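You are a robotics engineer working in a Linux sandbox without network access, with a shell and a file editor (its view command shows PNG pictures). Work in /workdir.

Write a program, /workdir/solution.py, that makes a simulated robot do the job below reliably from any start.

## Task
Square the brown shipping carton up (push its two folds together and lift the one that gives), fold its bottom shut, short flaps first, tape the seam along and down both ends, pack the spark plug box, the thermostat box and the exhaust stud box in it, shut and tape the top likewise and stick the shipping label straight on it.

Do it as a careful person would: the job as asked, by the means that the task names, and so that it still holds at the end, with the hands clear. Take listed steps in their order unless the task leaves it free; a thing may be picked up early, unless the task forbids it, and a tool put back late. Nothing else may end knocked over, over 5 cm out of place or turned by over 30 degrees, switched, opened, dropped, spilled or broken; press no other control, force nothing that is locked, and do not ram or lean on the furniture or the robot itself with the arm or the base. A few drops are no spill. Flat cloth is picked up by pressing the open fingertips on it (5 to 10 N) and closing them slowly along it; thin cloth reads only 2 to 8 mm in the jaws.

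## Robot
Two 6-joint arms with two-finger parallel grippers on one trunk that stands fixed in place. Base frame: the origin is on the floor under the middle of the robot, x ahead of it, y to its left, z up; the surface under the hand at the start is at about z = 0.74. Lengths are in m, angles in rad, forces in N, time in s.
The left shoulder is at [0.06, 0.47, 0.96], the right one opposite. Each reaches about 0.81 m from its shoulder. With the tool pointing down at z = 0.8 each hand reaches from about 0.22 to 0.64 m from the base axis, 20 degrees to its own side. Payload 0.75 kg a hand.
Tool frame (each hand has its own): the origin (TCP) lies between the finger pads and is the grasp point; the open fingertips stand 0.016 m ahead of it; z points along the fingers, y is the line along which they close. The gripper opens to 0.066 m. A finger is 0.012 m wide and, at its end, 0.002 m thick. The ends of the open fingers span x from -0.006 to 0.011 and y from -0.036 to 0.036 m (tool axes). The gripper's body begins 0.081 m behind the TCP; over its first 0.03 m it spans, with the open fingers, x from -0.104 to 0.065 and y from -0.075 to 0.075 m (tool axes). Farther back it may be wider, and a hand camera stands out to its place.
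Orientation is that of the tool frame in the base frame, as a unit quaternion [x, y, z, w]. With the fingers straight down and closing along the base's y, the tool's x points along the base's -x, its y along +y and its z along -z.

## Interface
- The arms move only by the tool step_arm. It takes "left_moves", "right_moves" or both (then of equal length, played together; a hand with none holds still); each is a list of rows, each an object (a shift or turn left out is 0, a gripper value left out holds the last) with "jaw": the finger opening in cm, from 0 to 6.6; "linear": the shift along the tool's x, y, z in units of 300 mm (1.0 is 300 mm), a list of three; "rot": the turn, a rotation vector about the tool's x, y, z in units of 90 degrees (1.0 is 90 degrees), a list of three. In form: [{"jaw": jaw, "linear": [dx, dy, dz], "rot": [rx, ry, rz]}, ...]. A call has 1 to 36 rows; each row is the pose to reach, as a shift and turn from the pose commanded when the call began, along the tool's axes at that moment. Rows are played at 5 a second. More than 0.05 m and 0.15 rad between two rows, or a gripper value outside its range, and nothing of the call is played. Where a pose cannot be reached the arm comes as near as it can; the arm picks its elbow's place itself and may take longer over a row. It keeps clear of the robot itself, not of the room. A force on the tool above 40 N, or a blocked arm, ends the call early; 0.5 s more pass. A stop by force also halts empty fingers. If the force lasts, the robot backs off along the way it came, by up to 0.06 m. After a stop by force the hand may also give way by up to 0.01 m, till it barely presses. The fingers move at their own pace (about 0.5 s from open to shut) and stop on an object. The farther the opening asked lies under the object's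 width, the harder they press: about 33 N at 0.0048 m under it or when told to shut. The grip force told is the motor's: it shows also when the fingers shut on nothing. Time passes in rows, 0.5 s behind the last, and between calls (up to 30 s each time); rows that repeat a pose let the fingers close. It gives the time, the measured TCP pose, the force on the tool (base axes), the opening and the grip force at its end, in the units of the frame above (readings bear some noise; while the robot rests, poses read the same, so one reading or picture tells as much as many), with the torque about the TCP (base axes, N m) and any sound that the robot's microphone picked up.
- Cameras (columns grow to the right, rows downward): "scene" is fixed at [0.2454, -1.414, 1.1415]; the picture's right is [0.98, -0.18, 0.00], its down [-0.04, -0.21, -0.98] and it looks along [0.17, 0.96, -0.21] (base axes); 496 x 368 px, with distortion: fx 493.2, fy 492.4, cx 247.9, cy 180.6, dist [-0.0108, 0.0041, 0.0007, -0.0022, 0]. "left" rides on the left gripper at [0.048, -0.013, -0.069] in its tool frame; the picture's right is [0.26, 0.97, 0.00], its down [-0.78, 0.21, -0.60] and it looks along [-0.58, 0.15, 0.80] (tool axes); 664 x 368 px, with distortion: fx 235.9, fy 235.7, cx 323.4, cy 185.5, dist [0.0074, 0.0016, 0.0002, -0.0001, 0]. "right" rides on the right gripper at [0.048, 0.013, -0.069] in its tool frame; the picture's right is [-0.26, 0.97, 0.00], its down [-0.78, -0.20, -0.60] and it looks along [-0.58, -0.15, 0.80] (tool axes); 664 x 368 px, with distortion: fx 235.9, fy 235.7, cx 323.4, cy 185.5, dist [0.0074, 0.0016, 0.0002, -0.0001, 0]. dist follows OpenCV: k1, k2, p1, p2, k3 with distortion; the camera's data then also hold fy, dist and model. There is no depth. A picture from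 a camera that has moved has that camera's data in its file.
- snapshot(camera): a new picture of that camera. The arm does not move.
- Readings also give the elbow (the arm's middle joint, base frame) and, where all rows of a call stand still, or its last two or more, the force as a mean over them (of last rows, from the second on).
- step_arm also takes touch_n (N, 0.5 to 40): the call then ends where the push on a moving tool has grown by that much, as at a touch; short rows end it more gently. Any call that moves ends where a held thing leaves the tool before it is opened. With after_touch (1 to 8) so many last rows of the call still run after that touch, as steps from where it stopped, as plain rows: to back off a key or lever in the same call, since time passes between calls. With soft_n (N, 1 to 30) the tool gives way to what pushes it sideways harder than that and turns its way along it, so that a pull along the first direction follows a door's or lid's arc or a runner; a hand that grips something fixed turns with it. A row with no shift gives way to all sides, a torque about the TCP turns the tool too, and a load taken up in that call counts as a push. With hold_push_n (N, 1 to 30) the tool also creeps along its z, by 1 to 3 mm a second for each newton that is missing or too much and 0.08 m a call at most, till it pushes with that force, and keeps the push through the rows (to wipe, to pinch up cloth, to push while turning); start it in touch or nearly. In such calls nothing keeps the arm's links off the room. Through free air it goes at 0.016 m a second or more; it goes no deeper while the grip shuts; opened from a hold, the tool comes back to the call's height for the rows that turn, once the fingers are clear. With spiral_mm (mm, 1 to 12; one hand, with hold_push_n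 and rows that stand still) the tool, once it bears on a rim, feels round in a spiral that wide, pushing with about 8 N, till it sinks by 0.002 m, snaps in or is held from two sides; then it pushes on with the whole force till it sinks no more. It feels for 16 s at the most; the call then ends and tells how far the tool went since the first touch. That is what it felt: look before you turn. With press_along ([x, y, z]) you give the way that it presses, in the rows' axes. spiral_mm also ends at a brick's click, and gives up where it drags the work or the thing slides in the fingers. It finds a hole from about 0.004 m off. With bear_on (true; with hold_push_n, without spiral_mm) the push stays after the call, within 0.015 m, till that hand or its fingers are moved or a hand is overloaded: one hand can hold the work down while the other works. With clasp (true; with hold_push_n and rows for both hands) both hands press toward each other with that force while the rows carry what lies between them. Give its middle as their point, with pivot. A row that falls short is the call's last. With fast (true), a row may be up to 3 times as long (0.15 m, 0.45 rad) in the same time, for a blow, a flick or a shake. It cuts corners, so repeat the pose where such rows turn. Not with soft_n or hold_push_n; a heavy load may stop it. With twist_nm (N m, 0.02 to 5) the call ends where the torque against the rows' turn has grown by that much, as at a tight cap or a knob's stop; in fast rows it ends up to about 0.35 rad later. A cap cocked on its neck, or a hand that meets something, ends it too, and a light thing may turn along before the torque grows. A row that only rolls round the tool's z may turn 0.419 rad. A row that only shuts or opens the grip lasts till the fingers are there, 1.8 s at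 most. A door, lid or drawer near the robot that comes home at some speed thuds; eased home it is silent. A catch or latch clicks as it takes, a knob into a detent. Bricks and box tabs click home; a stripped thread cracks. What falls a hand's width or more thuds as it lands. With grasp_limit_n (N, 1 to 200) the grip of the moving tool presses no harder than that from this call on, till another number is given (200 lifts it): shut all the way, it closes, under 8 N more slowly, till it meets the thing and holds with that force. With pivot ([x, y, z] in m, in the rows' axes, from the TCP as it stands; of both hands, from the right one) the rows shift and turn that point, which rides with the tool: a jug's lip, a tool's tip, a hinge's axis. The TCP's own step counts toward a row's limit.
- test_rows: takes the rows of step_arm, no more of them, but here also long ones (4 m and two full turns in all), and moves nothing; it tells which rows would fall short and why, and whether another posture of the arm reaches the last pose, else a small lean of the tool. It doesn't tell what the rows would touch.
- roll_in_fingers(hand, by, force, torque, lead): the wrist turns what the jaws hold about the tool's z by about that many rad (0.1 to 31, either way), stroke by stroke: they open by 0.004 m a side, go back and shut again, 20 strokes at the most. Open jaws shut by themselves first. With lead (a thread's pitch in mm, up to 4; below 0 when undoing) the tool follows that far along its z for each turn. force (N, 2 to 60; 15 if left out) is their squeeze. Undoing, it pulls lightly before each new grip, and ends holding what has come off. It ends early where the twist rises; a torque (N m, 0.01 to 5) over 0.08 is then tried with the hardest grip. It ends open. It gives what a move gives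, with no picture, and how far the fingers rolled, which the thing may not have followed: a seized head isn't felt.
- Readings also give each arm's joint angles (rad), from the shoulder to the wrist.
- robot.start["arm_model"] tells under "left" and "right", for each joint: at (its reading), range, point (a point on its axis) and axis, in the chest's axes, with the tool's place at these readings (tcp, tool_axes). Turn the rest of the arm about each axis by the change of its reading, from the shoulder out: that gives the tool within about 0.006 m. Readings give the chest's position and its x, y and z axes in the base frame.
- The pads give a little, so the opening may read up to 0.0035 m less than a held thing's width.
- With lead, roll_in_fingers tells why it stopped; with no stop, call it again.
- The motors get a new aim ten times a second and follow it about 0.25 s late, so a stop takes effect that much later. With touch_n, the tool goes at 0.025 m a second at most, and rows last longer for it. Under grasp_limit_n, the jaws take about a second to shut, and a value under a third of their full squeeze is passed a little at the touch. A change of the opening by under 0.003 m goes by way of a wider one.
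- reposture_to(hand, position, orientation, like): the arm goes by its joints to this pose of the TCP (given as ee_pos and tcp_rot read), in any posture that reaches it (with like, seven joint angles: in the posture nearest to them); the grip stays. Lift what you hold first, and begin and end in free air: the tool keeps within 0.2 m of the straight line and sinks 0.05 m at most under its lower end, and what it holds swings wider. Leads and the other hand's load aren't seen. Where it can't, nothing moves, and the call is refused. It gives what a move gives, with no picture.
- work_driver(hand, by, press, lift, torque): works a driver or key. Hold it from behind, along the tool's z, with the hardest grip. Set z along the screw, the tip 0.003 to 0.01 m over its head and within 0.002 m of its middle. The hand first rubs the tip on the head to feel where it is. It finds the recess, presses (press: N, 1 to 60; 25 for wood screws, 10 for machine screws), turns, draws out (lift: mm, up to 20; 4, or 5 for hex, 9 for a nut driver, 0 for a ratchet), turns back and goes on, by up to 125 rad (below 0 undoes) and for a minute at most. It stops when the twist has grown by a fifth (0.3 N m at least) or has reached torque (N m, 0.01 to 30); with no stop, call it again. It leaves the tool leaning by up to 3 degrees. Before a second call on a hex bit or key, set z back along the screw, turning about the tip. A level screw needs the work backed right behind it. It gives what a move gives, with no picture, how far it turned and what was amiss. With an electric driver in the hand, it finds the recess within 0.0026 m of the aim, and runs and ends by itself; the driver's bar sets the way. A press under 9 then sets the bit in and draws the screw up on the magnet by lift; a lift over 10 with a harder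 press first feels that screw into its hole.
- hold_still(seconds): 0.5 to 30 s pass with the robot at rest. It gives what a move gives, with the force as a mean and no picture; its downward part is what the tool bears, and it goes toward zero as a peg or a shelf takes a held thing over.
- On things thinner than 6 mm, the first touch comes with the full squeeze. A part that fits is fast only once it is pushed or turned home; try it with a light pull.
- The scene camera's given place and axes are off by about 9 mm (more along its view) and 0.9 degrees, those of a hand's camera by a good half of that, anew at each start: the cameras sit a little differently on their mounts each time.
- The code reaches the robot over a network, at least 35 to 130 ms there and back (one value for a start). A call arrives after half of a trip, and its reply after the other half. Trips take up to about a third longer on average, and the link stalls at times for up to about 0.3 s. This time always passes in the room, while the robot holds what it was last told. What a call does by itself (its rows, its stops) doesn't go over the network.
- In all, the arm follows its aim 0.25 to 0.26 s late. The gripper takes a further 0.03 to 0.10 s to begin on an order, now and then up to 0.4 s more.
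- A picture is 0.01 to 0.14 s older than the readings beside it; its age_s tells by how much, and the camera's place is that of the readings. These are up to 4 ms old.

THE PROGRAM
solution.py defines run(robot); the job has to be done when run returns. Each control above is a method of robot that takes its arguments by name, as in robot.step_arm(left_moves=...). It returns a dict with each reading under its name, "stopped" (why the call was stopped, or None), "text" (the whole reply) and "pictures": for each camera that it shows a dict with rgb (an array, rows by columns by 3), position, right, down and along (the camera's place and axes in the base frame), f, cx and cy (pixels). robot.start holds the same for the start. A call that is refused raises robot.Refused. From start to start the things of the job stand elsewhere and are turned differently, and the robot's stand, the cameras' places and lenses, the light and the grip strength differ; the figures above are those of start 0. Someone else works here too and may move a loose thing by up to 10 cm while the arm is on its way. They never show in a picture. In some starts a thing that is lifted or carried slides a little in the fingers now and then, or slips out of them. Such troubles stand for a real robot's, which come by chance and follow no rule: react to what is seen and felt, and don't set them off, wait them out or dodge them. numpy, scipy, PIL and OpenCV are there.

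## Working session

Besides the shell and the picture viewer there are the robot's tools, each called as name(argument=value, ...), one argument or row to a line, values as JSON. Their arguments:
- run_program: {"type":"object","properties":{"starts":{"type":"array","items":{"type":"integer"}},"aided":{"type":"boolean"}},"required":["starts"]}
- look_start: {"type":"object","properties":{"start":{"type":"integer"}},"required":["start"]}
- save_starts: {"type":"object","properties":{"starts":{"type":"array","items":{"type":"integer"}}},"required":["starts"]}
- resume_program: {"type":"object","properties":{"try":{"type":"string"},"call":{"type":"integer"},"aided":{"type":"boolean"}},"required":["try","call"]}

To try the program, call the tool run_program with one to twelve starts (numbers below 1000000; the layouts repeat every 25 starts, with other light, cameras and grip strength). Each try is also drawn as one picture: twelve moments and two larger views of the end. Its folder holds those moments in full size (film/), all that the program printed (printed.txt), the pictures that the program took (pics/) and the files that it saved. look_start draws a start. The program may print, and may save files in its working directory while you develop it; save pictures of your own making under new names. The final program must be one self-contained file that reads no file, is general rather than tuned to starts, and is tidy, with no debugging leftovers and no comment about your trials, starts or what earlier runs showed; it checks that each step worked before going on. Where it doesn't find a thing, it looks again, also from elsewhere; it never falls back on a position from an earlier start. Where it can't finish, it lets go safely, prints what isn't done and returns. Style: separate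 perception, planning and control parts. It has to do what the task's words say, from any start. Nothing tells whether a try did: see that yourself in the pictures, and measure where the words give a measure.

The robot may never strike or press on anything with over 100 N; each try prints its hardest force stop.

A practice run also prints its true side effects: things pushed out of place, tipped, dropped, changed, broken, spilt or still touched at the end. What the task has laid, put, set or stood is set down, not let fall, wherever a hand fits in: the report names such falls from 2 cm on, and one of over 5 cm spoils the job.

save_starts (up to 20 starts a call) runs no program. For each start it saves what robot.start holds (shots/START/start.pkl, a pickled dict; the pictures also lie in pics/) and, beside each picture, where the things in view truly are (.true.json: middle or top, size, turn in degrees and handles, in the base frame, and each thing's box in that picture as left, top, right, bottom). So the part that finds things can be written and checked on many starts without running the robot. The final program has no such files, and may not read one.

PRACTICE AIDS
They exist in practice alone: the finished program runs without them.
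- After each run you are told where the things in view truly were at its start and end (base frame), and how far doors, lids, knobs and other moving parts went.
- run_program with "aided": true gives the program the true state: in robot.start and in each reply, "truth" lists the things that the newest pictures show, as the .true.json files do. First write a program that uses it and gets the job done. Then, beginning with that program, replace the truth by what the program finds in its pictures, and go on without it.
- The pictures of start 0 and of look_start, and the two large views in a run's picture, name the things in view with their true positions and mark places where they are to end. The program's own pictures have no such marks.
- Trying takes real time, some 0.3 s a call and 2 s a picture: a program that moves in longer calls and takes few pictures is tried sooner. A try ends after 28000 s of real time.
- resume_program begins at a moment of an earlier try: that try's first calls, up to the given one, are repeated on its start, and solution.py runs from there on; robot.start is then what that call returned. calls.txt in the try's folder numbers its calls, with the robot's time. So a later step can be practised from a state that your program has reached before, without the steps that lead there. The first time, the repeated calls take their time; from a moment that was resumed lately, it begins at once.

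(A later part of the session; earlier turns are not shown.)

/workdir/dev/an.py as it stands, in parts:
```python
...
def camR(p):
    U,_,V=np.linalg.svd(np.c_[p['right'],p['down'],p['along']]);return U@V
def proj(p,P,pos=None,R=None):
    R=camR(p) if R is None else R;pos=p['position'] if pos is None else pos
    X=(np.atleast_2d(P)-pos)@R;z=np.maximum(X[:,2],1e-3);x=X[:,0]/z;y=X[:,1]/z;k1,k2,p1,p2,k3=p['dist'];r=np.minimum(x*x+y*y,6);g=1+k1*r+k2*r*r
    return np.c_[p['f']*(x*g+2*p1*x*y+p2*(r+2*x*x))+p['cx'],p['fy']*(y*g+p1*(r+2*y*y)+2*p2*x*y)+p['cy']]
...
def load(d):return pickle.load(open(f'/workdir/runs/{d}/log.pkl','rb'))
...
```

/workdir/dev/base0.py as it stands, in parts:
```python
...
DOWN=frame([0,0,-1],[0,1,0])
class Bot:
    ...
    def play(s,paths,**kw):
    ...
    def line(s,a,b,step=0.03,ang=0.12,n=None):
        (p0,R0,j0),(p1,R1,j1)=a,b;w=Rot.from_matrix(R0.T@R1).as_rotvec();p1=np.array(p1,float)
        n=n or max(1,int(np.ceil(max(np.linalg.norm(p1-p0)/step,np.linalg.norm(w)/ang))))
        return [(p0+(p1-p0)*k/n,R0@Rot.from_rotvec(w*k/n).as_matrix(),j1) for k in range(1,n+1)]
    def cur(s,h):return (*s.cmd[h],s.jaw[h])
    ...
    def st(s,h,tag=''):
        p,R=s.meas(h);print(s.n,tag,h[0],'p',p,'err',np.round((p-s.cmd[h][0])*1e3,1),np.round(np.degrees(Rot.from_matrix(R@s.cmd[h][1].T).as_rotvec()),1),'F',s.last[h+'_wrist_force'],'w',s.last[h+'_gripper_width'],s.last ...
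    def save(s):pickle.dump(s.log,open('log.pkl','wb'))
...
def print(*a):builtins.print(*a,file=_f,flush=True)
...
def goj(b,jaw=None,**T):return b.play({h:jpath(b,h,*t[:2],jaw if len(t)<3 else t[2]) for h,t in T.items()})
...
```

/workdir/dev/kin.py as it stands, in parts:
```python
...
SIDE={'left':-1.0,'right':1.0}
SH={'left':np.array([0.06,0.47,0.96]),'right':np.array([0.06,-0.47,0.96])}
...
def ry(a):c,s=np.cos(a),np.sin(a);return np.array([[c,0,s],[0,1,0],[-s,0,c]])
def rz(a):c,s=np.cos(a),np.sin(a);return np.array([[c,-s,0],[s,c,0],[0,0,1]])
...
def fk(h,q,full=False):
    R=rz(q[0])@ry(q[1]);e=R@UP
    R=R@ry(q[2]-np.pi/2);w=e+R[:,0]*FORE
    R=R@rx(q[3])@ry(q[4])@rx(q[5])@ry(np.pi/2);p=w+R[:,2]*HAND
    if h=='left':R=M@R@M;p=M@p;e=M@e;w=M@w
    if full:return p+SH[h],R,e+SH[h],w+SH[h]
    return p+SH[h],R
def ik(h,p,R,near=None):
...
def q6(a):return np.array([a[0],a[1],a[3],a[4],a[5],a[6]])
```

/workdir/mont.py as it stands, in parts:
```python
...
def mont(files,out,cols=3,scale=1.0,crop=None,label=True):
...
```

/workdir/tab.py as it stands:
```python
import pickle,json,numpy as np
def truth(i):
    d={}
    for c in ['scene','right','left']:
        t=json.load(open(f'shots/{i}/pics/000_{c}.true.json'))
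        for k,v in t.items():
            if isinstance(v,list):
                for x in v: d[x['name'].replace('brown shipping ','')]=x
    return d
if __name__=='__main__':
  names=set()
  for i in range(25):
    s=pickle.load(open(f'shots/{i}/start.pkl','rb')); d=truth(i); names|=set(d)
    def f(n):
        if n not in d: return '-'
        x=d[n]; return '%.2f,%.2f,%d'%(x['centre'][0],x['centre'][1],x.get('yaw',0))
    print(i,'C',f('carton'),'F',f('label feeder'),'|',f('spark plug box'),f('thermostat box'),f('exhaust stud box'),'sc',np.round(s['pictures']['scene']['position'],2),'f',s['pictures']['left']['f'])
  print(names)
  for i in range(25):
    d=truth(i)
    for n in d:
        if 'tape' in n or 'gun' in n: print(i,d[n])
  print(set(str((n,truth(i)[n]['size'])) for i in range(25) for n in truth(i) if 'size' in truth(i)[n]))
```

View /workdir/v/c.png

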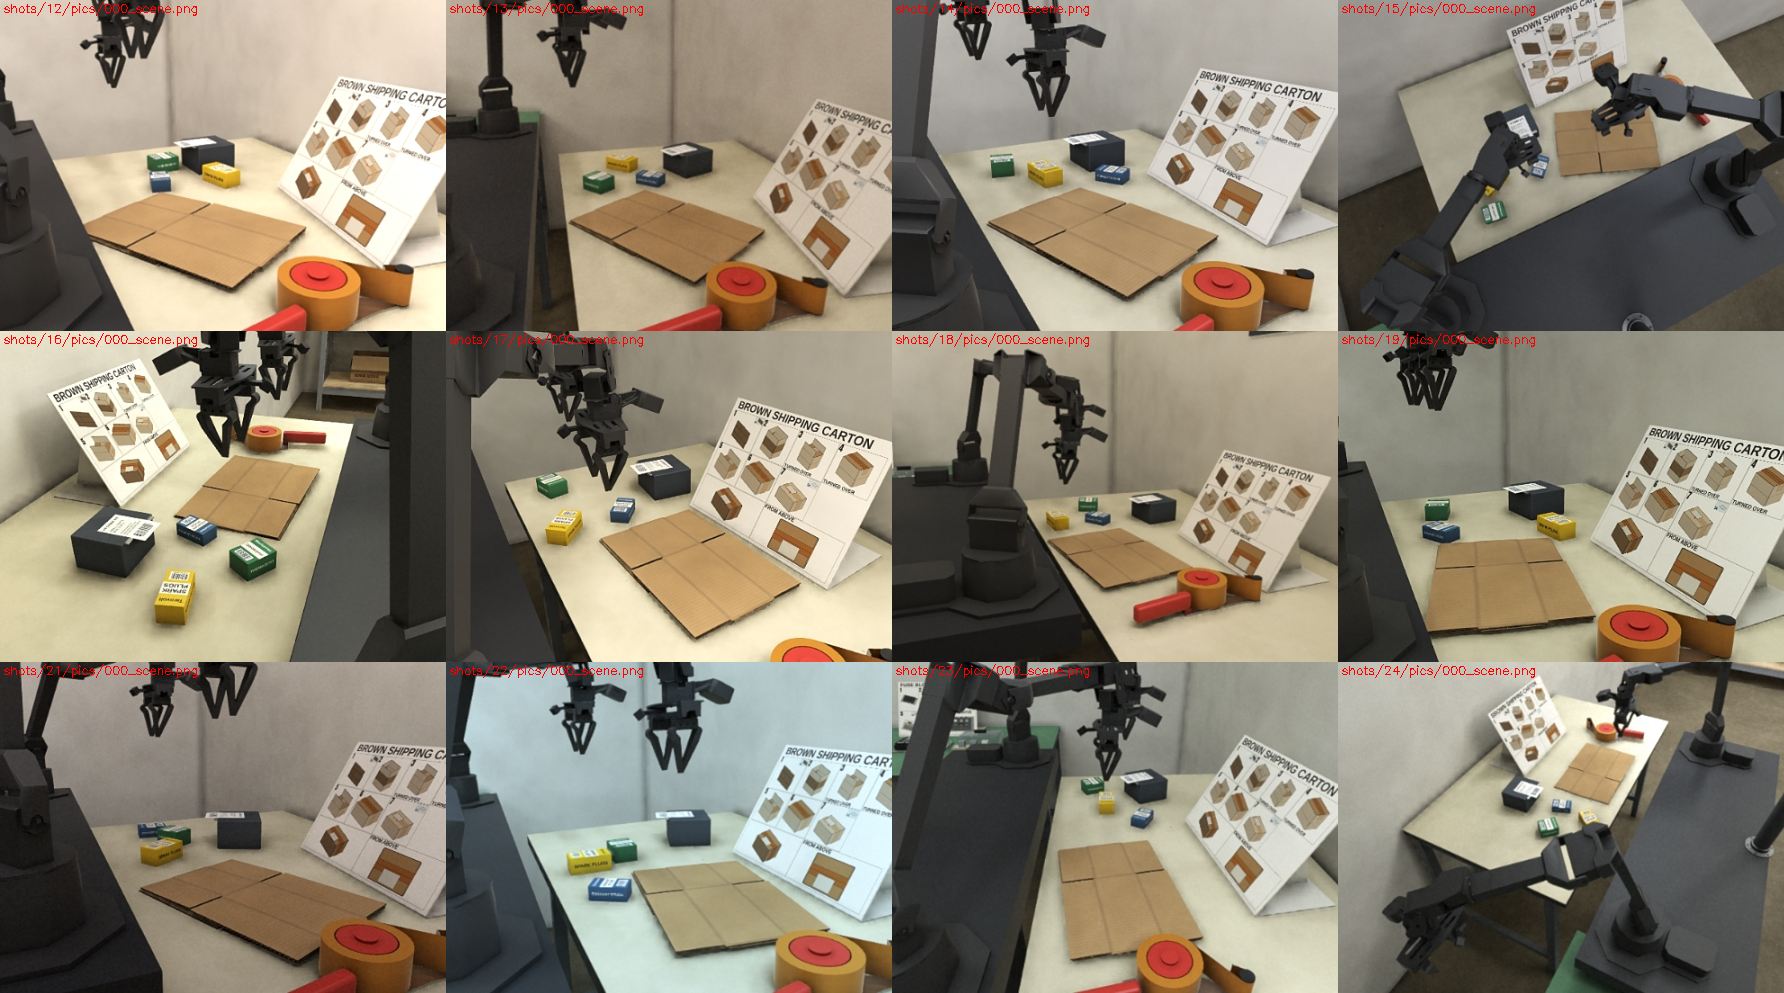

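```bash
cd /workdir; cat > dev/ident.py <<'E'
from dev.an import *
def jac(h,q):
    p,R=fk(h,q);J=[]
    for d in np.eye(6):
        p1,R1=fk(h,q+d*1e-5);J.append(np.r_[p1-p,Rot.from_matrix(R1@R.T).as_rotvec()]/1e-5)
    return np.array(J).T
for d in ['004_start20','004_start16','004_start7']:
  L=[e for e in load(d) if e['kind']=='step']
  for h in SH:
    E=[];T=[];V=[];Q=[]
    for a,e in zip(L,L[1:]):
        if np.allclose(a['cmd'][h][0],e['cmd'][h][0]):continue
        q=q6(e['r'][h+'_joint angles']);qc=ik(h,*e['cmd'][h],q)
        E.append(qc-q);T.append(jac(h,q).T@np.r_[e['r'][h+'_wrist_force'],e['r'][h+'_torque']]);V.append(q-q6(a['r'][h+'_joint angles']));Q.append(q)
    E,T,V,Q=map(np.array,(E,T,V,Q))
    o=[]
    for j in range(6):
        k=np.polyfit(E[:,j],-T[:,j],1);r=np.std(np.polyval(k,E[:,j])+T[:,j]);s=np.sign(V[:,j])
        f=np.polyfit(s,E[:,j]*1e3,1);o.append('K%.0f b%.2f r%.2f | f%.1f b%.1f r%.1f'%(k[0],k[1],r,f[0],f[1],np.std(np.polyval(f,s)-E[:,j]*1e3)))
    print(d,h);print('   '+'\n   '.join(o)) if d!='004_start7' else 0
    if d=='004_start20' and h=='right':
        for e,t,v in list(zip(E,T,V))[:14]:print(np.round(e*1e3),np.round(-t,2),np.round(v,2))
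E
python3 -m dev.ident
```

```text
004_start20 left
   K175 b0.35 r1.03 | f1.8 b-0.5 r2.4
   K5 b-0.94 r1.29 | f17.1 b-11.4 r8.6
   K185 b-1.36 r3.73 | f5.3 b1.8 r8.1
   K6 b-0.05 r0.27 | f3.9 b4.2 r7.5
   K-29 b-1.22 r3.12 | f5.5 b-1.6 r5.8
   K3 b-0.01 r0.06 | f4.0 b1.3 r5.9
004_start20 right
   K-25 b0.11 r0.52 | f2.7 b0.1 r3.8
   K-32 b-0.78 r1.40 | f13.7 b-0.4 r5.8
   K339 b1.42 r2.34 | f10.2 b-6.1 r5.3
   K6 b-0.02 r0.37 | f2.1 b-3.4 r5.1
   K-173 b0.07 r2.09 | f5.6 b2.3 r5.5
   K1 b0.01 r0.05 | f3.0 b2.0 r7.2
[ -1.  20. -26.  -1.  12.  -3.] [ 0.19 -2.21 -5.8  -0.03 -3.06  0.06] [ 1.41  0.52 -0.69 -0.03  0.25  1.38]
[ -9. -20.   6.  -8. -14.   4.] [ 1.83 -0.85  3.11 -1.12  1.93 -0.04] [-1.5  -0.16  1.22  1.07 -0.29 -0.88]
[  5.  13. -16. -10.   9.  -7.] [-0.36 -2.76 -6.5  -0.12 -4.6   0.03] [ 1.06  0.48 -1.59 -1.02  0.39 -2.1 ]
[  3. -20.   4.  -3.  -1.   8.] [ 0.27  0.9   5.66  0.    3.48 -0.02] [ 0.29 -0.18  0.66 -0.04 -0.63  4.19]
[ -4. -26.   2.   0.   4.  -8.] [-0.46 -1.4   1.   -0.32  1.81 -0.02] [-0.03 -0.18  0.01  0.    0.31 -2.21]
[  1. -14.  -0.   0.   3.   7.] [0.08 0.71 5.06 0.01 2.84 0.04] [ 0.12 -0.19  0.07 -0.   -0.01  0.65]
[  4. -11.   6.  -8.  -1.   8.] [ 0.51 -0.13  3.87  0.17  1.98 -0.04] [-0.22 -0.18  0.65 -0.06 -0.92 -2.79]
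[  0.  14. -19.  -8.  13.  18.] [-1.09 -1.44 -4.87  0.42 -2.11  0.09] [-0.33  0.03 -0.05  0.46  0.17 -0.3 ]
[  4.  11. -19. -14.  15.   0.] [ 0.2  -1.38 -4.94  0.3  -2.57  0.01] [ 0.11  0.05 -0.47 -0.29  0.48  0.16]
[ 10.  19. -27.  -6.  14.  15.] [-0.18 -1.83 -5.61 -0.17 -2.97 -0.02] [ 0.16  0.37 -0.22 -0.1   0.11  0.48]
[  2. -23.  13.   1.  -9.   7.] [0.27 0.62 4.95 0.15 2.85 0.04] [ 0.25 -0.15  0.2   0.   -0.09  2.61]
[-7. 11. -7.  5. -0.  0.] [-0.38 -1.94 -5.7   0.05 -3.    0.08] [-0.03  0.22 -0.19  0.02  0.02  0.63]
[ 5. -3. -1. -7.  1.  7.] [ 0.2   0.66  4.43 -0.17  2.09  0.03] [-0.3  -0.79  0.61  0.1  -0.09 -2.11]
[ -5.   3.   7. -10. -11.  14.] [ 0.66  1.46  2.11 -0.89 -0.35  0.09] [-0.9   0.58  0.27  1.13 -0.01  2.13]
004_start16 left
   K123 b-0.01 r1.47 | f1.6 b1.0 r2.7
   K-46 b-1.72 r1.25 | f19.7 b-9.0 r5.2
   K371 b0.31 r3.09 | f8.9 b-3.2 r7.1
   K23 b-0.10 r0.29 | f4.1 b2.5 r6.7
   K-95 b-1.40 r3.76 | f5.4 b0.5 r5.7
   K3 b-0.00 r0.08 | f6.5 b2.6 r6.1
004_start16 right
   K20 b-0.09 r0.42 | f1.9 b1.8 r2.5
   K-40 b-0.77 r1.21 | f13.1 b-0.8 r8.0
   K288 b0.22 r2.52 | f11.5 b-2.9 r6.8
   K22 b0.08 r0.21 | f0.9 b-3.4 r3.0
   K-149 b-0.51 r2.21 | f6.5 b1.2 r4.7
   K5 b-0.00 r0.03 | f5.5 b1.8 r4.7
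004_start7 left
004_start7 right
```

```bash
cd /workdir; cat > dev/e3.py <<'E'
def run(robot):
    b=Bot(robot);rng=np.random.default_rng(1)
    try:
        for (x,y,z,pitch) in [(0.36,0.15,0.88,0.2),(0.3,0.4,0.95,0),(0.4,0.12,1.1,1.0),(0.42,0.12,0.9,1.1),(0.33,0.25,1.1,0.3)]:
            T={h:([x,-SIDE[h]*y,z],rz(SIDE[h]*(0.8+pitch*.4))@ry(-pitch)@DOWN) for h in SH}
            goj(b,**T);q0={h:ik(h,*T[h],b.q(h)) for h in SH};q=dict(q0)
            for k in range(24):
                P={}
                for h in SH:
                    q1=q0[h]+rng.uniform(-1,1,6)*.06 if k%3 else q[h]+rng.uniform(-1,1,6)*.02
                    P[h]=[(*fk(h,q[h]+(q1-q[h])*t),6.6) for t in(.15,.4,.65,.87,1)];q[h]=q1
                b.play(P)
        goj(b,right=([.33,-.33,.85],DOWN,0),left=([.42,.27,.85],DOWN,0))
        for z in [.8,.77,.765,.76,.755,.75,.745,.74,.735,.73,.72,.71,.72,.73,.74,.75,.76,.77,.78,.8]:
            r=b.play({h:b.line(b.cur(h),(np.r_[b.cmd[h][0][:2],z],DOWN,0),.005) for h in SH});b.st('left',z);b.st('right',z)
            if r['stopped']:break
    finally:b.save()
E
cat dev/kin.py dev/base0.py dev/e3.py > solution.py
```

```text
(no output)
```

run_program(
  starts=[17],
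)

```text
start 17: the program ran to its end; ended at 213 s after 134 calls; force stops 1, the hardest at 44 N; side effects: none; picture: runs/005_start17/film.png
truly, at the start (base frame, m): brown shipping carton middle [0.506, -0.045, 0.742], turned -85.0 degrees; spark plug box middle [0.314, 0.117, 0.76], turned 139.0 degrees; brown shipping carton inside top [0.462, -0.049, 0.818], turned -85.0 degrees; thermostat box middle [0.348, 0.35, 0.76], turned -165.0 degrees; exhaust stud box middle [0.467, 0.134, 0.755], turned -38.0 degrees; shipping label middle [0.591, 0.222, 0.815], turned -93.0 degrees; brown shipping carton front bottom flap middle [0.417, -0.053, 0.742], turned to 0.0 degrees (shut 90.0, open 0.0); brown shipping carton left bottom flap middle [0.418, -0.017, 0.748], turned to 0.0 degrees (shut 90.0, open 0.0); brown shipping carton back bottom flap middle [0.43, -0.202, 0.751], turned to 0.0 degrees (shut 90.0, open 0.0); brown shipping carton right bottom flap middle [0.436, -0.237, 0.744], turned to -0.0 degrees (shut 90.0, open 0.0); brown shipping carton left wall middle [0.503, -0.01, 0.748], turned to 2.0 degrees (shut 90.0, open 0.0); brown shipping carton back wall middle [0.518, -0.195, 0.751], turned to 178.0 degrees (shut 90.0, open 0.0); label feeder middle [0.624, 0.22, 0.777], turned -93.0 degrees; brown shipping carton right wall middle [0.521, -0.23, 0.744], turned to 2.0 degrees (shut 90.0, open 0.0); brown shipping carton left top flap middle [0.588, -0.003, 0.748], turned to 0.0 degrees (shut 90.0, open 0.0); brown shipping carton front top flap middle [0.595, -0.038, 0.742], turned to 0.0 degrees (shut 90.0, open 0.0)
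truly, at the end (base frame, m): brown shipping carton middle [0.506, -0.045, 0.742], turned -85.0 degrees; spark plug box middle [0.314, 0.117, 0.76], turned 139.0 degrees; thermostat box middle [0.348, 0.35, 0.76], turned -165.0 degrees; exhaust stud box middle [0.467, 0.134, 0.755], turned -38.0 degrees; shipping label middle [0.591, 0.222, 0.815], turned -93.0 degrees; brown shipping carton right bottom flap middle [0.436, -0.237, 0.744], turned to -0.0 degrees (shut 90.0, open 0.0); brown shipping carton back bottom flap middle [0.43, -0.202, 0.751], turned to 0.0 degrees (shut 90.0, open 0.0); brown shipping carton right wall middle [0.521, -0.23, 0.744], turned to 2.0 degrees (shut 90.0, open 0.0); label feeder middle [0.624, 0.22, 0.777], turned -93.0 degrees; red tape gun middle [0.454, -0.486, 0.769], turned 10.0 degrees; brown shipping carton back wall middle [0.518, -0.195, 0.751], turned to 178.0 degrees (shut 90.0, open 0.0); brown shipping carton front bottom flap middle [0.417, -0.053, 0.742], turned to 0.0 degrees (shut 90.0, open 0.0); brown shipping carton left bottom flap middle [0.418, -0.017, 0.748], turned to 0.0 degrees (shut 90.0, open 0.0); brown shipping carton right top flap middle [0.606, -0.223, 0.744], turned to -0.0 degrees (shut 90.0, open 0.0); brown shipping carton left wall middle [0.503, -0.01, 0.748], turned to 2.0 degrees (shut 90.0, open 0.0); brown shipping carton back top flap middle [0.607, -0.188, 0.751], turned to 0.0 degrees (shut 90.0, open 0.0)
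truly, parts that move: brown shipping carton front bottom flap turns from 90 (shut) to 0 (open) degrees: 0 at the start, 0 to 0 on the way, 0 at the end; brown shipping carton left bottom flap turns from 90 (shut) to 0 (open) degrees: 0 at the start, 0 to 0 on the way, 0 at the end; brown shipping carton back bottom flap turns from 90 (shut) to 0 (open) degrees: 0 at the start, 0 to 0 on the way, 0 at the end; brown shipping carton right bottom flap turns from 90 (shut) to 0 (open) degrees: -0 at the start, -0 to -0 on the way, -0 at the end; brown shipping carton left wall turns from 90 (shut) to 0 (open) degrees: 2 at the start, 2 to 2 on the way, 2 at the end; brown shipping carton back wall turns from 90 (shut) to 0 (open) degrees: 178 at the start, 178 to 178 on the way, 178 at the end; brown shipping carton right wall turns from 90 (shut) to 0 (open) degrees: 2 at the start, 2 to 2 on the way, 2 at the end; brown shipping carton left top flap turns from 90 (shut) to 0 (open) degrees: 0 at the start, 0 to 0 on the way, 0 at the end
```

```bash
cd /workdir; cut -c1-130 runs/005_start17/out.txt; cat > dev/ident2.py <<'E'
from dev.an import *
L=[e for e in load('005_start17') if e['kind']=='step']
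for h in SH:
  for g in range(5):
    E=[];V=[];M=[]
    for a,e in zip(L[g*25:g*25+24],L[g*25+1:g*25+25]):
        q=q6(e['r'][h+'_joint angles']);qc=ik(h,*e['cmd'][h],q)
        qm=ik(h,e['r'][h+'_ee_pos'],Rot.from_quat(e['r'][h+'_tcp_rot']).as_matrix(),q)
        E.append(qc-q);V.append(qc-ik(h,*a['cmd'][h],q));M.append(q-q6(a['r'][h+'_joint angles']))
    E,V,M=np.array(E)*1e3,np.array(V)*1e3,np.array(M)*1e3
    print(h[0],np.round(q,1),' '.join('[%3.0f~%.0f %3.0f~%.0f]'%(E[M[:,j]>4,j].mean(),E[M[:,j]>4,j].std(),E[M[:,j]<-4,j].mean(),E[M[:,j]<-4,j].std()) for j in range(6)))
    if g==0 and h=='right':
        for e,v,m in list(zip(E,V,M))[:16]:print('   ',' | '.join('%4.0f %4.0f %3.0f'%x for x in zip(v,m,e)))
E
python3 -m dev.ident2
```

```text
127 0.8 l p [0.4231 0.2675 0.8081] err [ 3.1 -2.5  8.1] [-0.5 -0.6 -0.1] F [2.1, -2.9, 5.6] w 0.0 19.8
127 0.8 r p [ 0.3338 -0.326   0.8056] err [3.8 4.  5.6] [ 0.8 -0.5 -0.1] F [2.6, 2.5, 6.6] w 0.0 20.1
128 0.77 l p [0.4235 0.2676 0.777 ] err [ 3.5 -2.4  7. ] [-0.5 -0.7 -0.1] F [2.2, -2.4, 5.9] w 0.0 19.8
128 0.77 r p [ 0.3339 -0.3269  0.7765] err [3.9 3.1 6.5] [ 0.7 -0.5  0. ] F [3.7, 3.0, 4.6] w 0.0 20.5
129 0.765 l p [0.4232 0.2679 0.7722] err [ 3.2 -2.1  7.2] [-0.5 -0.6 -0.1] F [1.8, -3.2, 5.6] w 0.0 19.5
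129 0.765 r p [ 0.334  -0.327   0.7718] err [4.  3.  6.8] [ 0.7 -0.5  0. ] F [3.3, 0.9, 5.5] w 0.0 19.8
130 0.76 l p [0.4229 0.2681 0.7665] err [ 2.9 -1.9  6.5] [-0.3 -0.6 -0.1] F [0.3, 0.2, 6.3] w 0.0 19.9
130 0.76 r p [ 0.333  -0.3272  0.7651] err [3.  2.8 5.1] [ 0.6 -0.5  0. ] F [1.4, -0.3, 6.0] w 0.0 19.9
131 0.755 l p [0.4229 0.2679 0.7609] err [ 2.9 -2.1  5.9] [-0.3 -0.6 -0.1] F [-0.3, -0.5, 5.8] w 0.0 19.8
131 0.755 r p [ 0.333  -0.327   0.7599] err [3.  3.  4.9] [ 0.6 -0.5  0. ] F [1.7, 0.3, 5.1] w 0.0 19.9
132 0.75 l p [0.4224 0.2682 0.7561] err [ 2.4 -1.8  6.1] [-0.3 -0.3 -0.1] F [-6.3, 2.6, 7.5] w 0.0 20.0
132 0.75 r p [ 0.3329 -0.3271  0.7564] err [2.9 2.9 6.4] [ 0.6 -0.5  0. ] F [-2.1, -1.2, 13.1] w 0.0 20.3
133 0.745 l p [0.4227 0.2682 0.7558] err [ 2.7 -1.8 10.8] [-0.3 -0.5 -0.1] F [-6.9, 3.9, 16.0] w 0.0 20.0
133 0.745 r p [ 0.3332 -0.3271  0.7562] err [ 3.2  2.9 11.2] [ 0.7 -0.5  0. ] F [-8.1, -4.2, 27.7] w 0.0 19.9
STOP stopped in row 2 (right hand): the force on the tool passed its limit at 44 N (the readings are from after the stop); the com
134 0.74 l p [0.4224 0.2682 0.7562] err [0. 0. 0.] [0. 0. 0.] F [-3.4, 0.5, 1.3] w 0.0 20.5
134 0.74 r p [ 0.3333 -0.3253  0.7564] err [0. 0. 0.] [0. 0. 0.] F [-1.4, 1.2, -0.4] w 0.0 0.1
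l [ 0.9  0.3  1.8 -0.   0.8 -0.1] [  2~3  -4~2] [  9~3 -31~4] [ 11~4  -5~5] [  9~3   5~4] [ -1~3  -7~3] [ -3~4  -6~4]
l [ 0.3 -0.3  2.2  0.   1.2 -0.6] [  3~2  -2~2] [ 12~3 -18~4] [  8~3  -9~3] [ -2~3  -8~2] [  6~3  -3~4] [  4~4  -2~2]
l [ 0.6 -0.   1.8  0.8  0.6 -1.1] [  1~2  -2~2] [  9~2 -26~1] [  8~5  -6~5] [  7~5   3~5] [  4~4  -1~5] [  2~6  -2~6]
l [ 0.6  0.3  2.1  2.   0.7 -2.4] [  4~1  -3~1] [ 10~2 -31~2] [ 11~2  -2~2] [  8~6   6~6] [  8~2   2~2] [ -4~6  -6~6]
l [ 0.6 -0.2  1.7  0.1  1.3 -0.3] [  3~1  -3~4] [  9~2 -20~3] [  7~4  -6~3] [  5~3   0~2] [  3~3  -7~2] [  1~3  -1~4]
r [ 0.8  0.3  1.8  0.1  0.9 -0. ] [  4~2  -2~2] [ 12~3 -21~2] [  5~3  -7~4] [ -1~3  -3~5] [  3~5  -5~3] [  6~4   1~4]
      13    5   3 |   -4    0 -21 |    2    3   8 |  -19  -12  -2 |   10    2  -1 |    2   -5  -1
     -49  -44  -2 |  -25  -25 -21 |   28   32   4 |   -7   -2  -8 |  -12   -9  -4 |   56   42  13
      38   34   1 |  -18  -19 -19 |  -15   -2  -9 |   60   49   3 |   15   10   1 |   -8    5   0
       4    3   2 |  -10   -7 -22 |   14    0   5 |    0    5  -2 |    0    4  -2 |   10    6   5
     -43  -40  -1 |    5   -2 -14 |   14   19  -0 |   10   12  -4 |   31   21   8 |  -64  -60   1
       3    2   0 |   67   47   6 |   -6   -8   2 |   12    6   2 |  -87  -68 -11 |    1    2   0
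      13   12   1 |   15    9  12 |    6    1   7 |  -10   -9   1 |   11   -2   2 |  -12   -9  -2
      44   38   7 |  -71  -36 -23 |  -55  -42  -6 | -105  -91 -13 |    3    9  -5 |    4   -7   9
      21   25   4 |   54   19  13 |   50   41   3 |   40   30  -3 |   34   21   8 |  -27  -21   3
       8    8   3 |  -15    0  -2 |   -5    0  -2 |   -3   -5  -1 |    7   14   1 |   -2    2  -1
     -99  -97   2 |  -37  -16 -23 |  -58  -55  -6 |   -0    3  -4 |  -34  -27  -7 |   47   38   9
      70   64   7 |   36    0  13 |  -25  -22  -8 |   21   21  -4 |  -12  -12  -7 |  -53  -47   2
      19   23   3 |   -4    0   9 |   -8  -11  -6 |   14    7   3 |  -15  -16  -6 |    9   11   1
     -26  -23  -1 |   27   21  15 |   62   47   9 |  -35  -28  -4 |   37   32  -1 |   88   78  10
     -29  -28  -2 |  -23    0  -8 |  -61  -40 -12 |   22   19  -1 |   69   61   8 |  -79  -68  -0
      20   16   2 |  -10    0 -17 |   14    0   2 |    4    2   1 |   12   10  10 |    5    4   1
r [ 0.3 -0.3  2.2  0.   1.2 -0.6] [  9~3   5~3] [ 11~4  -9~4] [  4~1 -10~4] [-12~1 -17~3] [  6~2   0~4] [ 16~3  12~4]
r [ 0.6 -0.1  1.8  0.8  0.7 -1.1] [  5~3   3~2] [ 13~2 -16~2] [  2~1  -9~4] [ -4~8  -9~3] [ -2~2  -7~5] [ 10~6   3~7]
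r [ 0.6  0.3  2.1  2.   0.6 -2.4] [  2~2  -2~1] [ 10~1 -23~2] [  9~3  -5~4] [  3~6   4~6] [  3~3  -6~2] [ -5~5  -7~8]
r [ 0.7 -0.3  1.7  0.   1.4 -0.3] [  8~2   6~2] [ 16~1  -9~2] [  2~4 -11~3] [ -3~3  -9~3] [  3~4  -3~4] [  9~4   5~2]
```

```bash
cd /workdir; python3 -c "
from dev.an import *
import glob
# nominal mounts
M={}
for h in SH:
    P=[];Rs=[]
    for i in range(25):
        s=pickle.load(open(f'shots/{i}/start.pkl','rb'));p=s['pictures'][h];R=Rot.from_quat(s[h+'_tcp_rot']).as_matrix();t=np.array(s[h+'_ee_pos'])
        P.append(R.T@(p['position']-t));Rs.append(R.T@camR(p))
    M[h]=(np.mean(P,0),Rot.from_matrix(Rs).mean().as_matrix());print(h,M[h][0],Rot.from_matrix(M[h][1]).as_rotvec())
ims=[]
for h in SH:
  for sg in(-1,1):
    x,z=np.meshgrid(np.arange(-.04,.04,.0002),np.arange(.03,-.07,-.0002));A=0
    for i in range(25):
        p=pickle.load(open(f'shots/{i}/start.pkl','rb'))['pictures'][h]
        u=proj(p,np.c_[x.ravel(),0*x.ravel()+sg*.033,z.ravel()],*M[h]).reshape(*x.shape,2).astype(np.float32)
        im=cv2.remap(bgr(p),u[...,0],u[...,1],cv2.INTER_LINEAR);A=A+im/25.
        if i==7:one=im
    im=(255*(one/255.)**.5).astype(np.uint8)
    for k in range(0,500,50):im[k,::4]=(0,0,255);im[::4,min(k,399)]=(0,0,255)
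    cv2.circle(im,(200,150),4,(0,255,0));ims.append(im)
L=load('004_start7');S=[e for e in L if e['kind']=='snap' and 'right' in e['r']['pictures']]
mont(ims,'v/a.png',4,1)
O=pickle.load(open('v/cal.pkl','rb'))[('004_start7','right')]
o=[]
for k in np.argsort([f['R'][2,2] for f in O])[:2]:
    f=O[k];p=S[k]['r']['pictures']['right'];x,y=np.meshgrid(np.arange(-.13,.28,.0005),np.arange(.14,-.14,-.0005))
    u=proj(p,np.c_[x.ravel(),y.ravel(),np.minimum(.0122,.007+(x.ravel()+.11)*.035)]@rz(f['yaw']).T+f['c'],f['pos'],f['R']).reshape(*x.shape,2).astype(np.float32)
    o.append(cv2.remap(bgr(p),u[...,0],u[...,1],cv2.INTER_CUBIC))
o+=[(255*(bgr(e['r']['pictures']['right'])/255.)**.6).astype(np.uint8) for e in S[-2:]]
mont(o,'v/b.png',2,1)
"
```

```text
left [ 0.0481 -0.0128 -0.0694] [-0.5439 -0.418   1.264 ]
right [ 0.048   0.013  -0.0704] [-0.448  -0.5821  1.7595]
```

View /workdir/v/a.png

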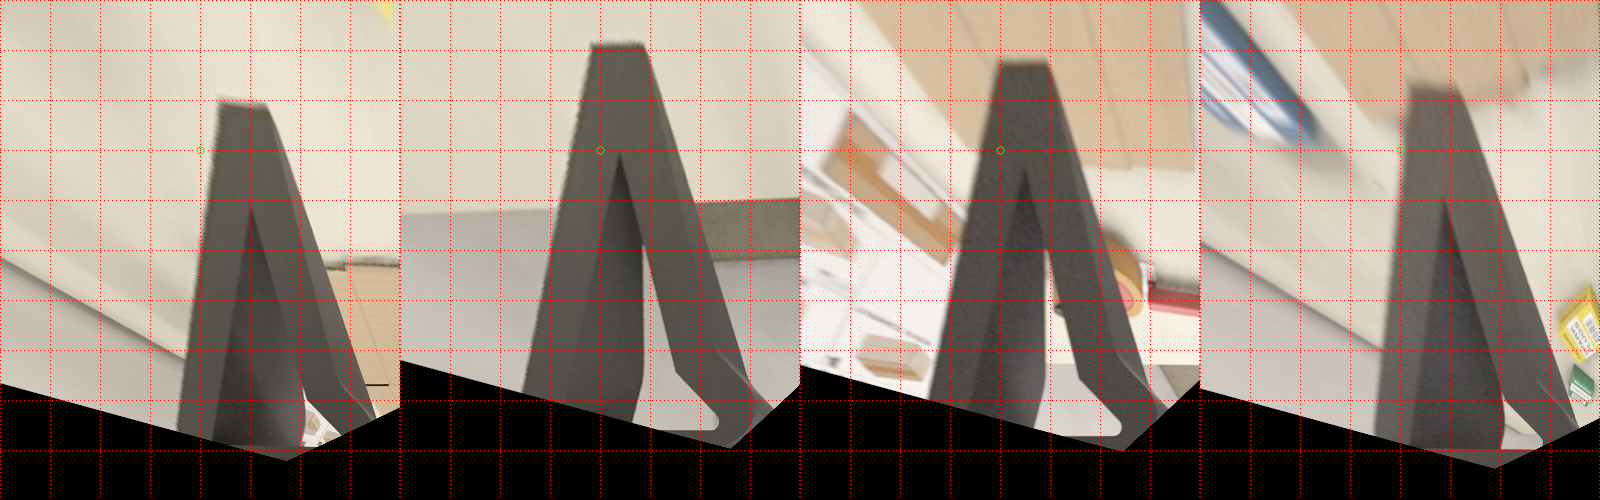

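View /workdir/v/b.png

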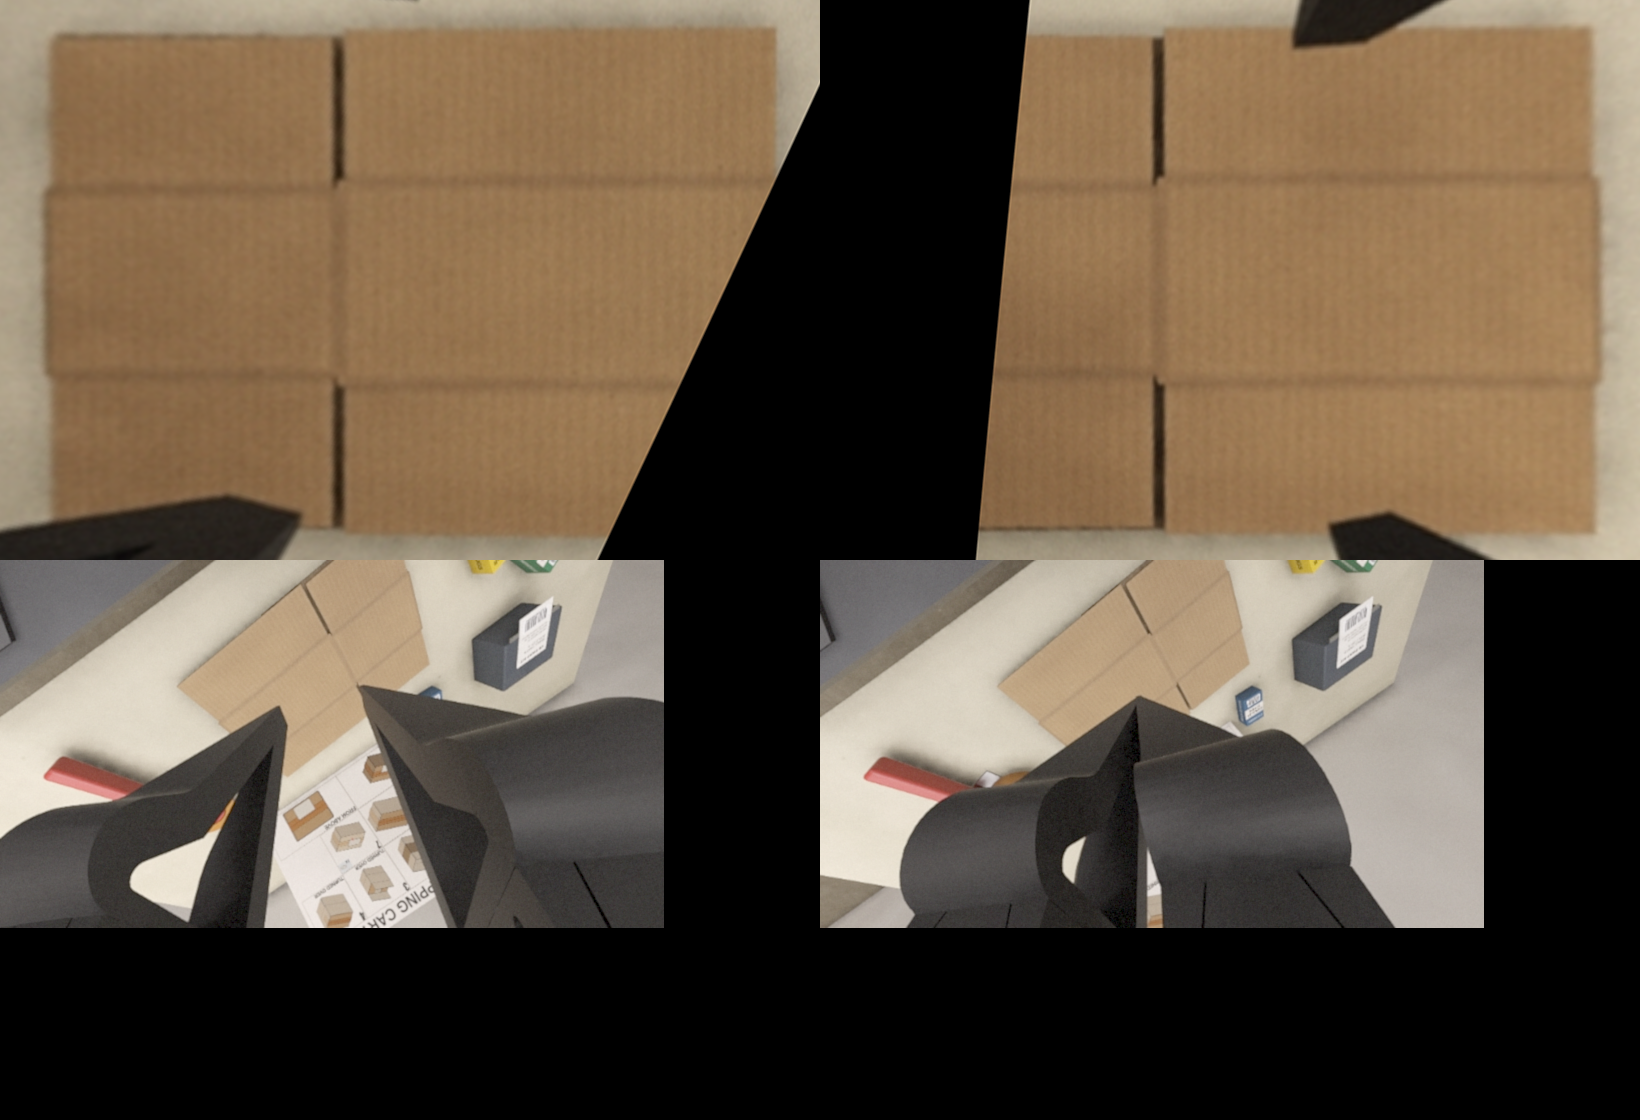

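```bash
cd /workdir; cat > dev/col.py <<'E'
from dev.an import *
import tab,collections
A=collections.defaultdict(list)
def back(p,u,z):
    d=np.c_[(u[:,0]-p['cx'])/p['f'],(u[:,1]-p['cy'])/p['fy'],np.ones(len(u))]@camR(p).T
    return p['position']+d*((z-p['position'][2])/np.minimum(d[:,2],-1e-3))[:,None]
H=np.zeros((400,400))
for i in range(25):
    s=pickle.load(open(f'shots/{i}/start.pkl','rb'))
    for h in ['right','left','scene']:
        p=s['pictures'][h];im=cv2.GaussianBlur(p['rgb'].astype(np.float32),(0,0),1.0)+6;l=np.log(im)
        a=l[...,0]-l[...,1];b=l[...,2]-l[...,1]
        v,u=np.mgrid[:im.shape[0],:im.shape[1]];P=back(p,np.c_[u.ravel(),v.ravel()],.74).reshape(*u.shape,3)
        m=(P[...,0]>.3)&(P[...,0]<.62)&(P[...,1]>-.6)&(P[...,1]<.3)
        if m.sum()<15000 and h!='scene':continue
        g=im[...,1];t=m&(g>np.percentile(g[m],75))&(g<np.percentile(g[m],95))
        a0,b0,g0=np.median(a[t]),np.median(b[t]),np.median(g[t])
        A['table'].append((a0,b0,g0))
        if h!='scene':
            k=(g>.15*g0);np.add.at(H,(np.clip(((b-b0)[k]*-100+150).astype(int),0,399),np.clip(((a-a0)[k]*100+200).astype(int),0,399)),1)
            c=m&(a-a0>.1)&(a-a0<.35)&(g>.4*g0)&(b-b0>-.5)
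            if c.sum()>5000:A['card'].append((np.median((a-a0)[c]),np.median((b-b0)[c]),np.median(g[c])/g0))
        else:
            t=(abs(a-a0)<.04)&(abs(b-b0)<.05)&(g>.7*g0);t=cv2.morphologyEx(t.astype(np.uint8),cv2.MORPH_OPEN,np.ones((5,5)))>0
            t&=(abs(P[...,0]-.55)<.5)&(abs(P[...,1])<1.1)
            print(i,np.percentile(P[t][:,0],[.1,99.9]).round(2),np.percentile(P[t][:,1],[.1,99.9]).round(2),tab.truth(i).get('leaflet',{}).get('centre'),tab.truth(i).get('leaflet',{}).get('yaw'))
for k in A:print(k,np.min(A[k],0),np.median(A[k],0),np.max(A[k],0))
im=cv2.cvtColor((255*np.log1p(H)/np.log1p(H).max()).astype(np.uint8),cv2.COLOR_GRAY2BGR);im=cv2.resize(im,None,fx=2,fy=2)
im[::100,::4]=(0,0,255);im[::4,::100]=(0,0,255);cv2.imwrite('v/a.png',im)
E
python3 -m dev.col
```

```text
0 [0.22 0.92] [-0.86  0.38] None None
1 [0.29 1.05] [-0.87  0.31] None None
2 [0.24 0.92] [-0.82  0.41] None None
3 [0.31 1.04] [-1.07  0.41] None None
4 [0.21 0.89] [-0.76  0.41] None None
5 [0.2  1.05] [-0.61  1.02] None None
6 [0.18 0.93] [-0.93  0.3 ] None None
7 [0.19 1.04] [-0.81  0.44] None None
8 [0.22 1.05] [-0.6   0.66] None None
9 [0.25 0.97] [-0.53  0.44] None None
10 [0.2  1.05] [-0.85  0.8 ] None None
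11 [0.21 1.04] [-0.59  1.05] None None
12 [0.2  1.05] [-0.57  0.63] None None
13 [0.24 1.05] [-0.56  0.77] None None
14 [0.22 1.03] [-0.55  0.51] None None
15 [0.2  1.04] [-0.81  0.45] None None
16 [0.16 1.04] [-0.83  0.4 ] None None
17 [0.24 0.89] [-0.46  0.49] None None
18 [0.23 1.05] [-0.76  1.09] None None
19 [0.19 1.04] [-0.63  0.49] None None
20 [0.2  1.05] [-0.65  0.44] [0.759, -0.25, 0.873] -90.0
21 [0.22 0.98] [-0.63  0.51] None None
22 [0.22 1.04] [-0.57  0.44] None None
23 [0.18 0.86] [-0.46  0.53] None None
24 [0.3  1.05] [-0.82  0.43] None None
table [ -0.094   -0.2267 144.3939] [  0.0383  -0.149  196.1015] [  0.0992  -0.0492 243.9086]
card [ 0.1462 -0.2481  0.6384] [ 0.1695 -0.2131  0.721 ] [ 0.1873 -0.1939  0.8203]
```

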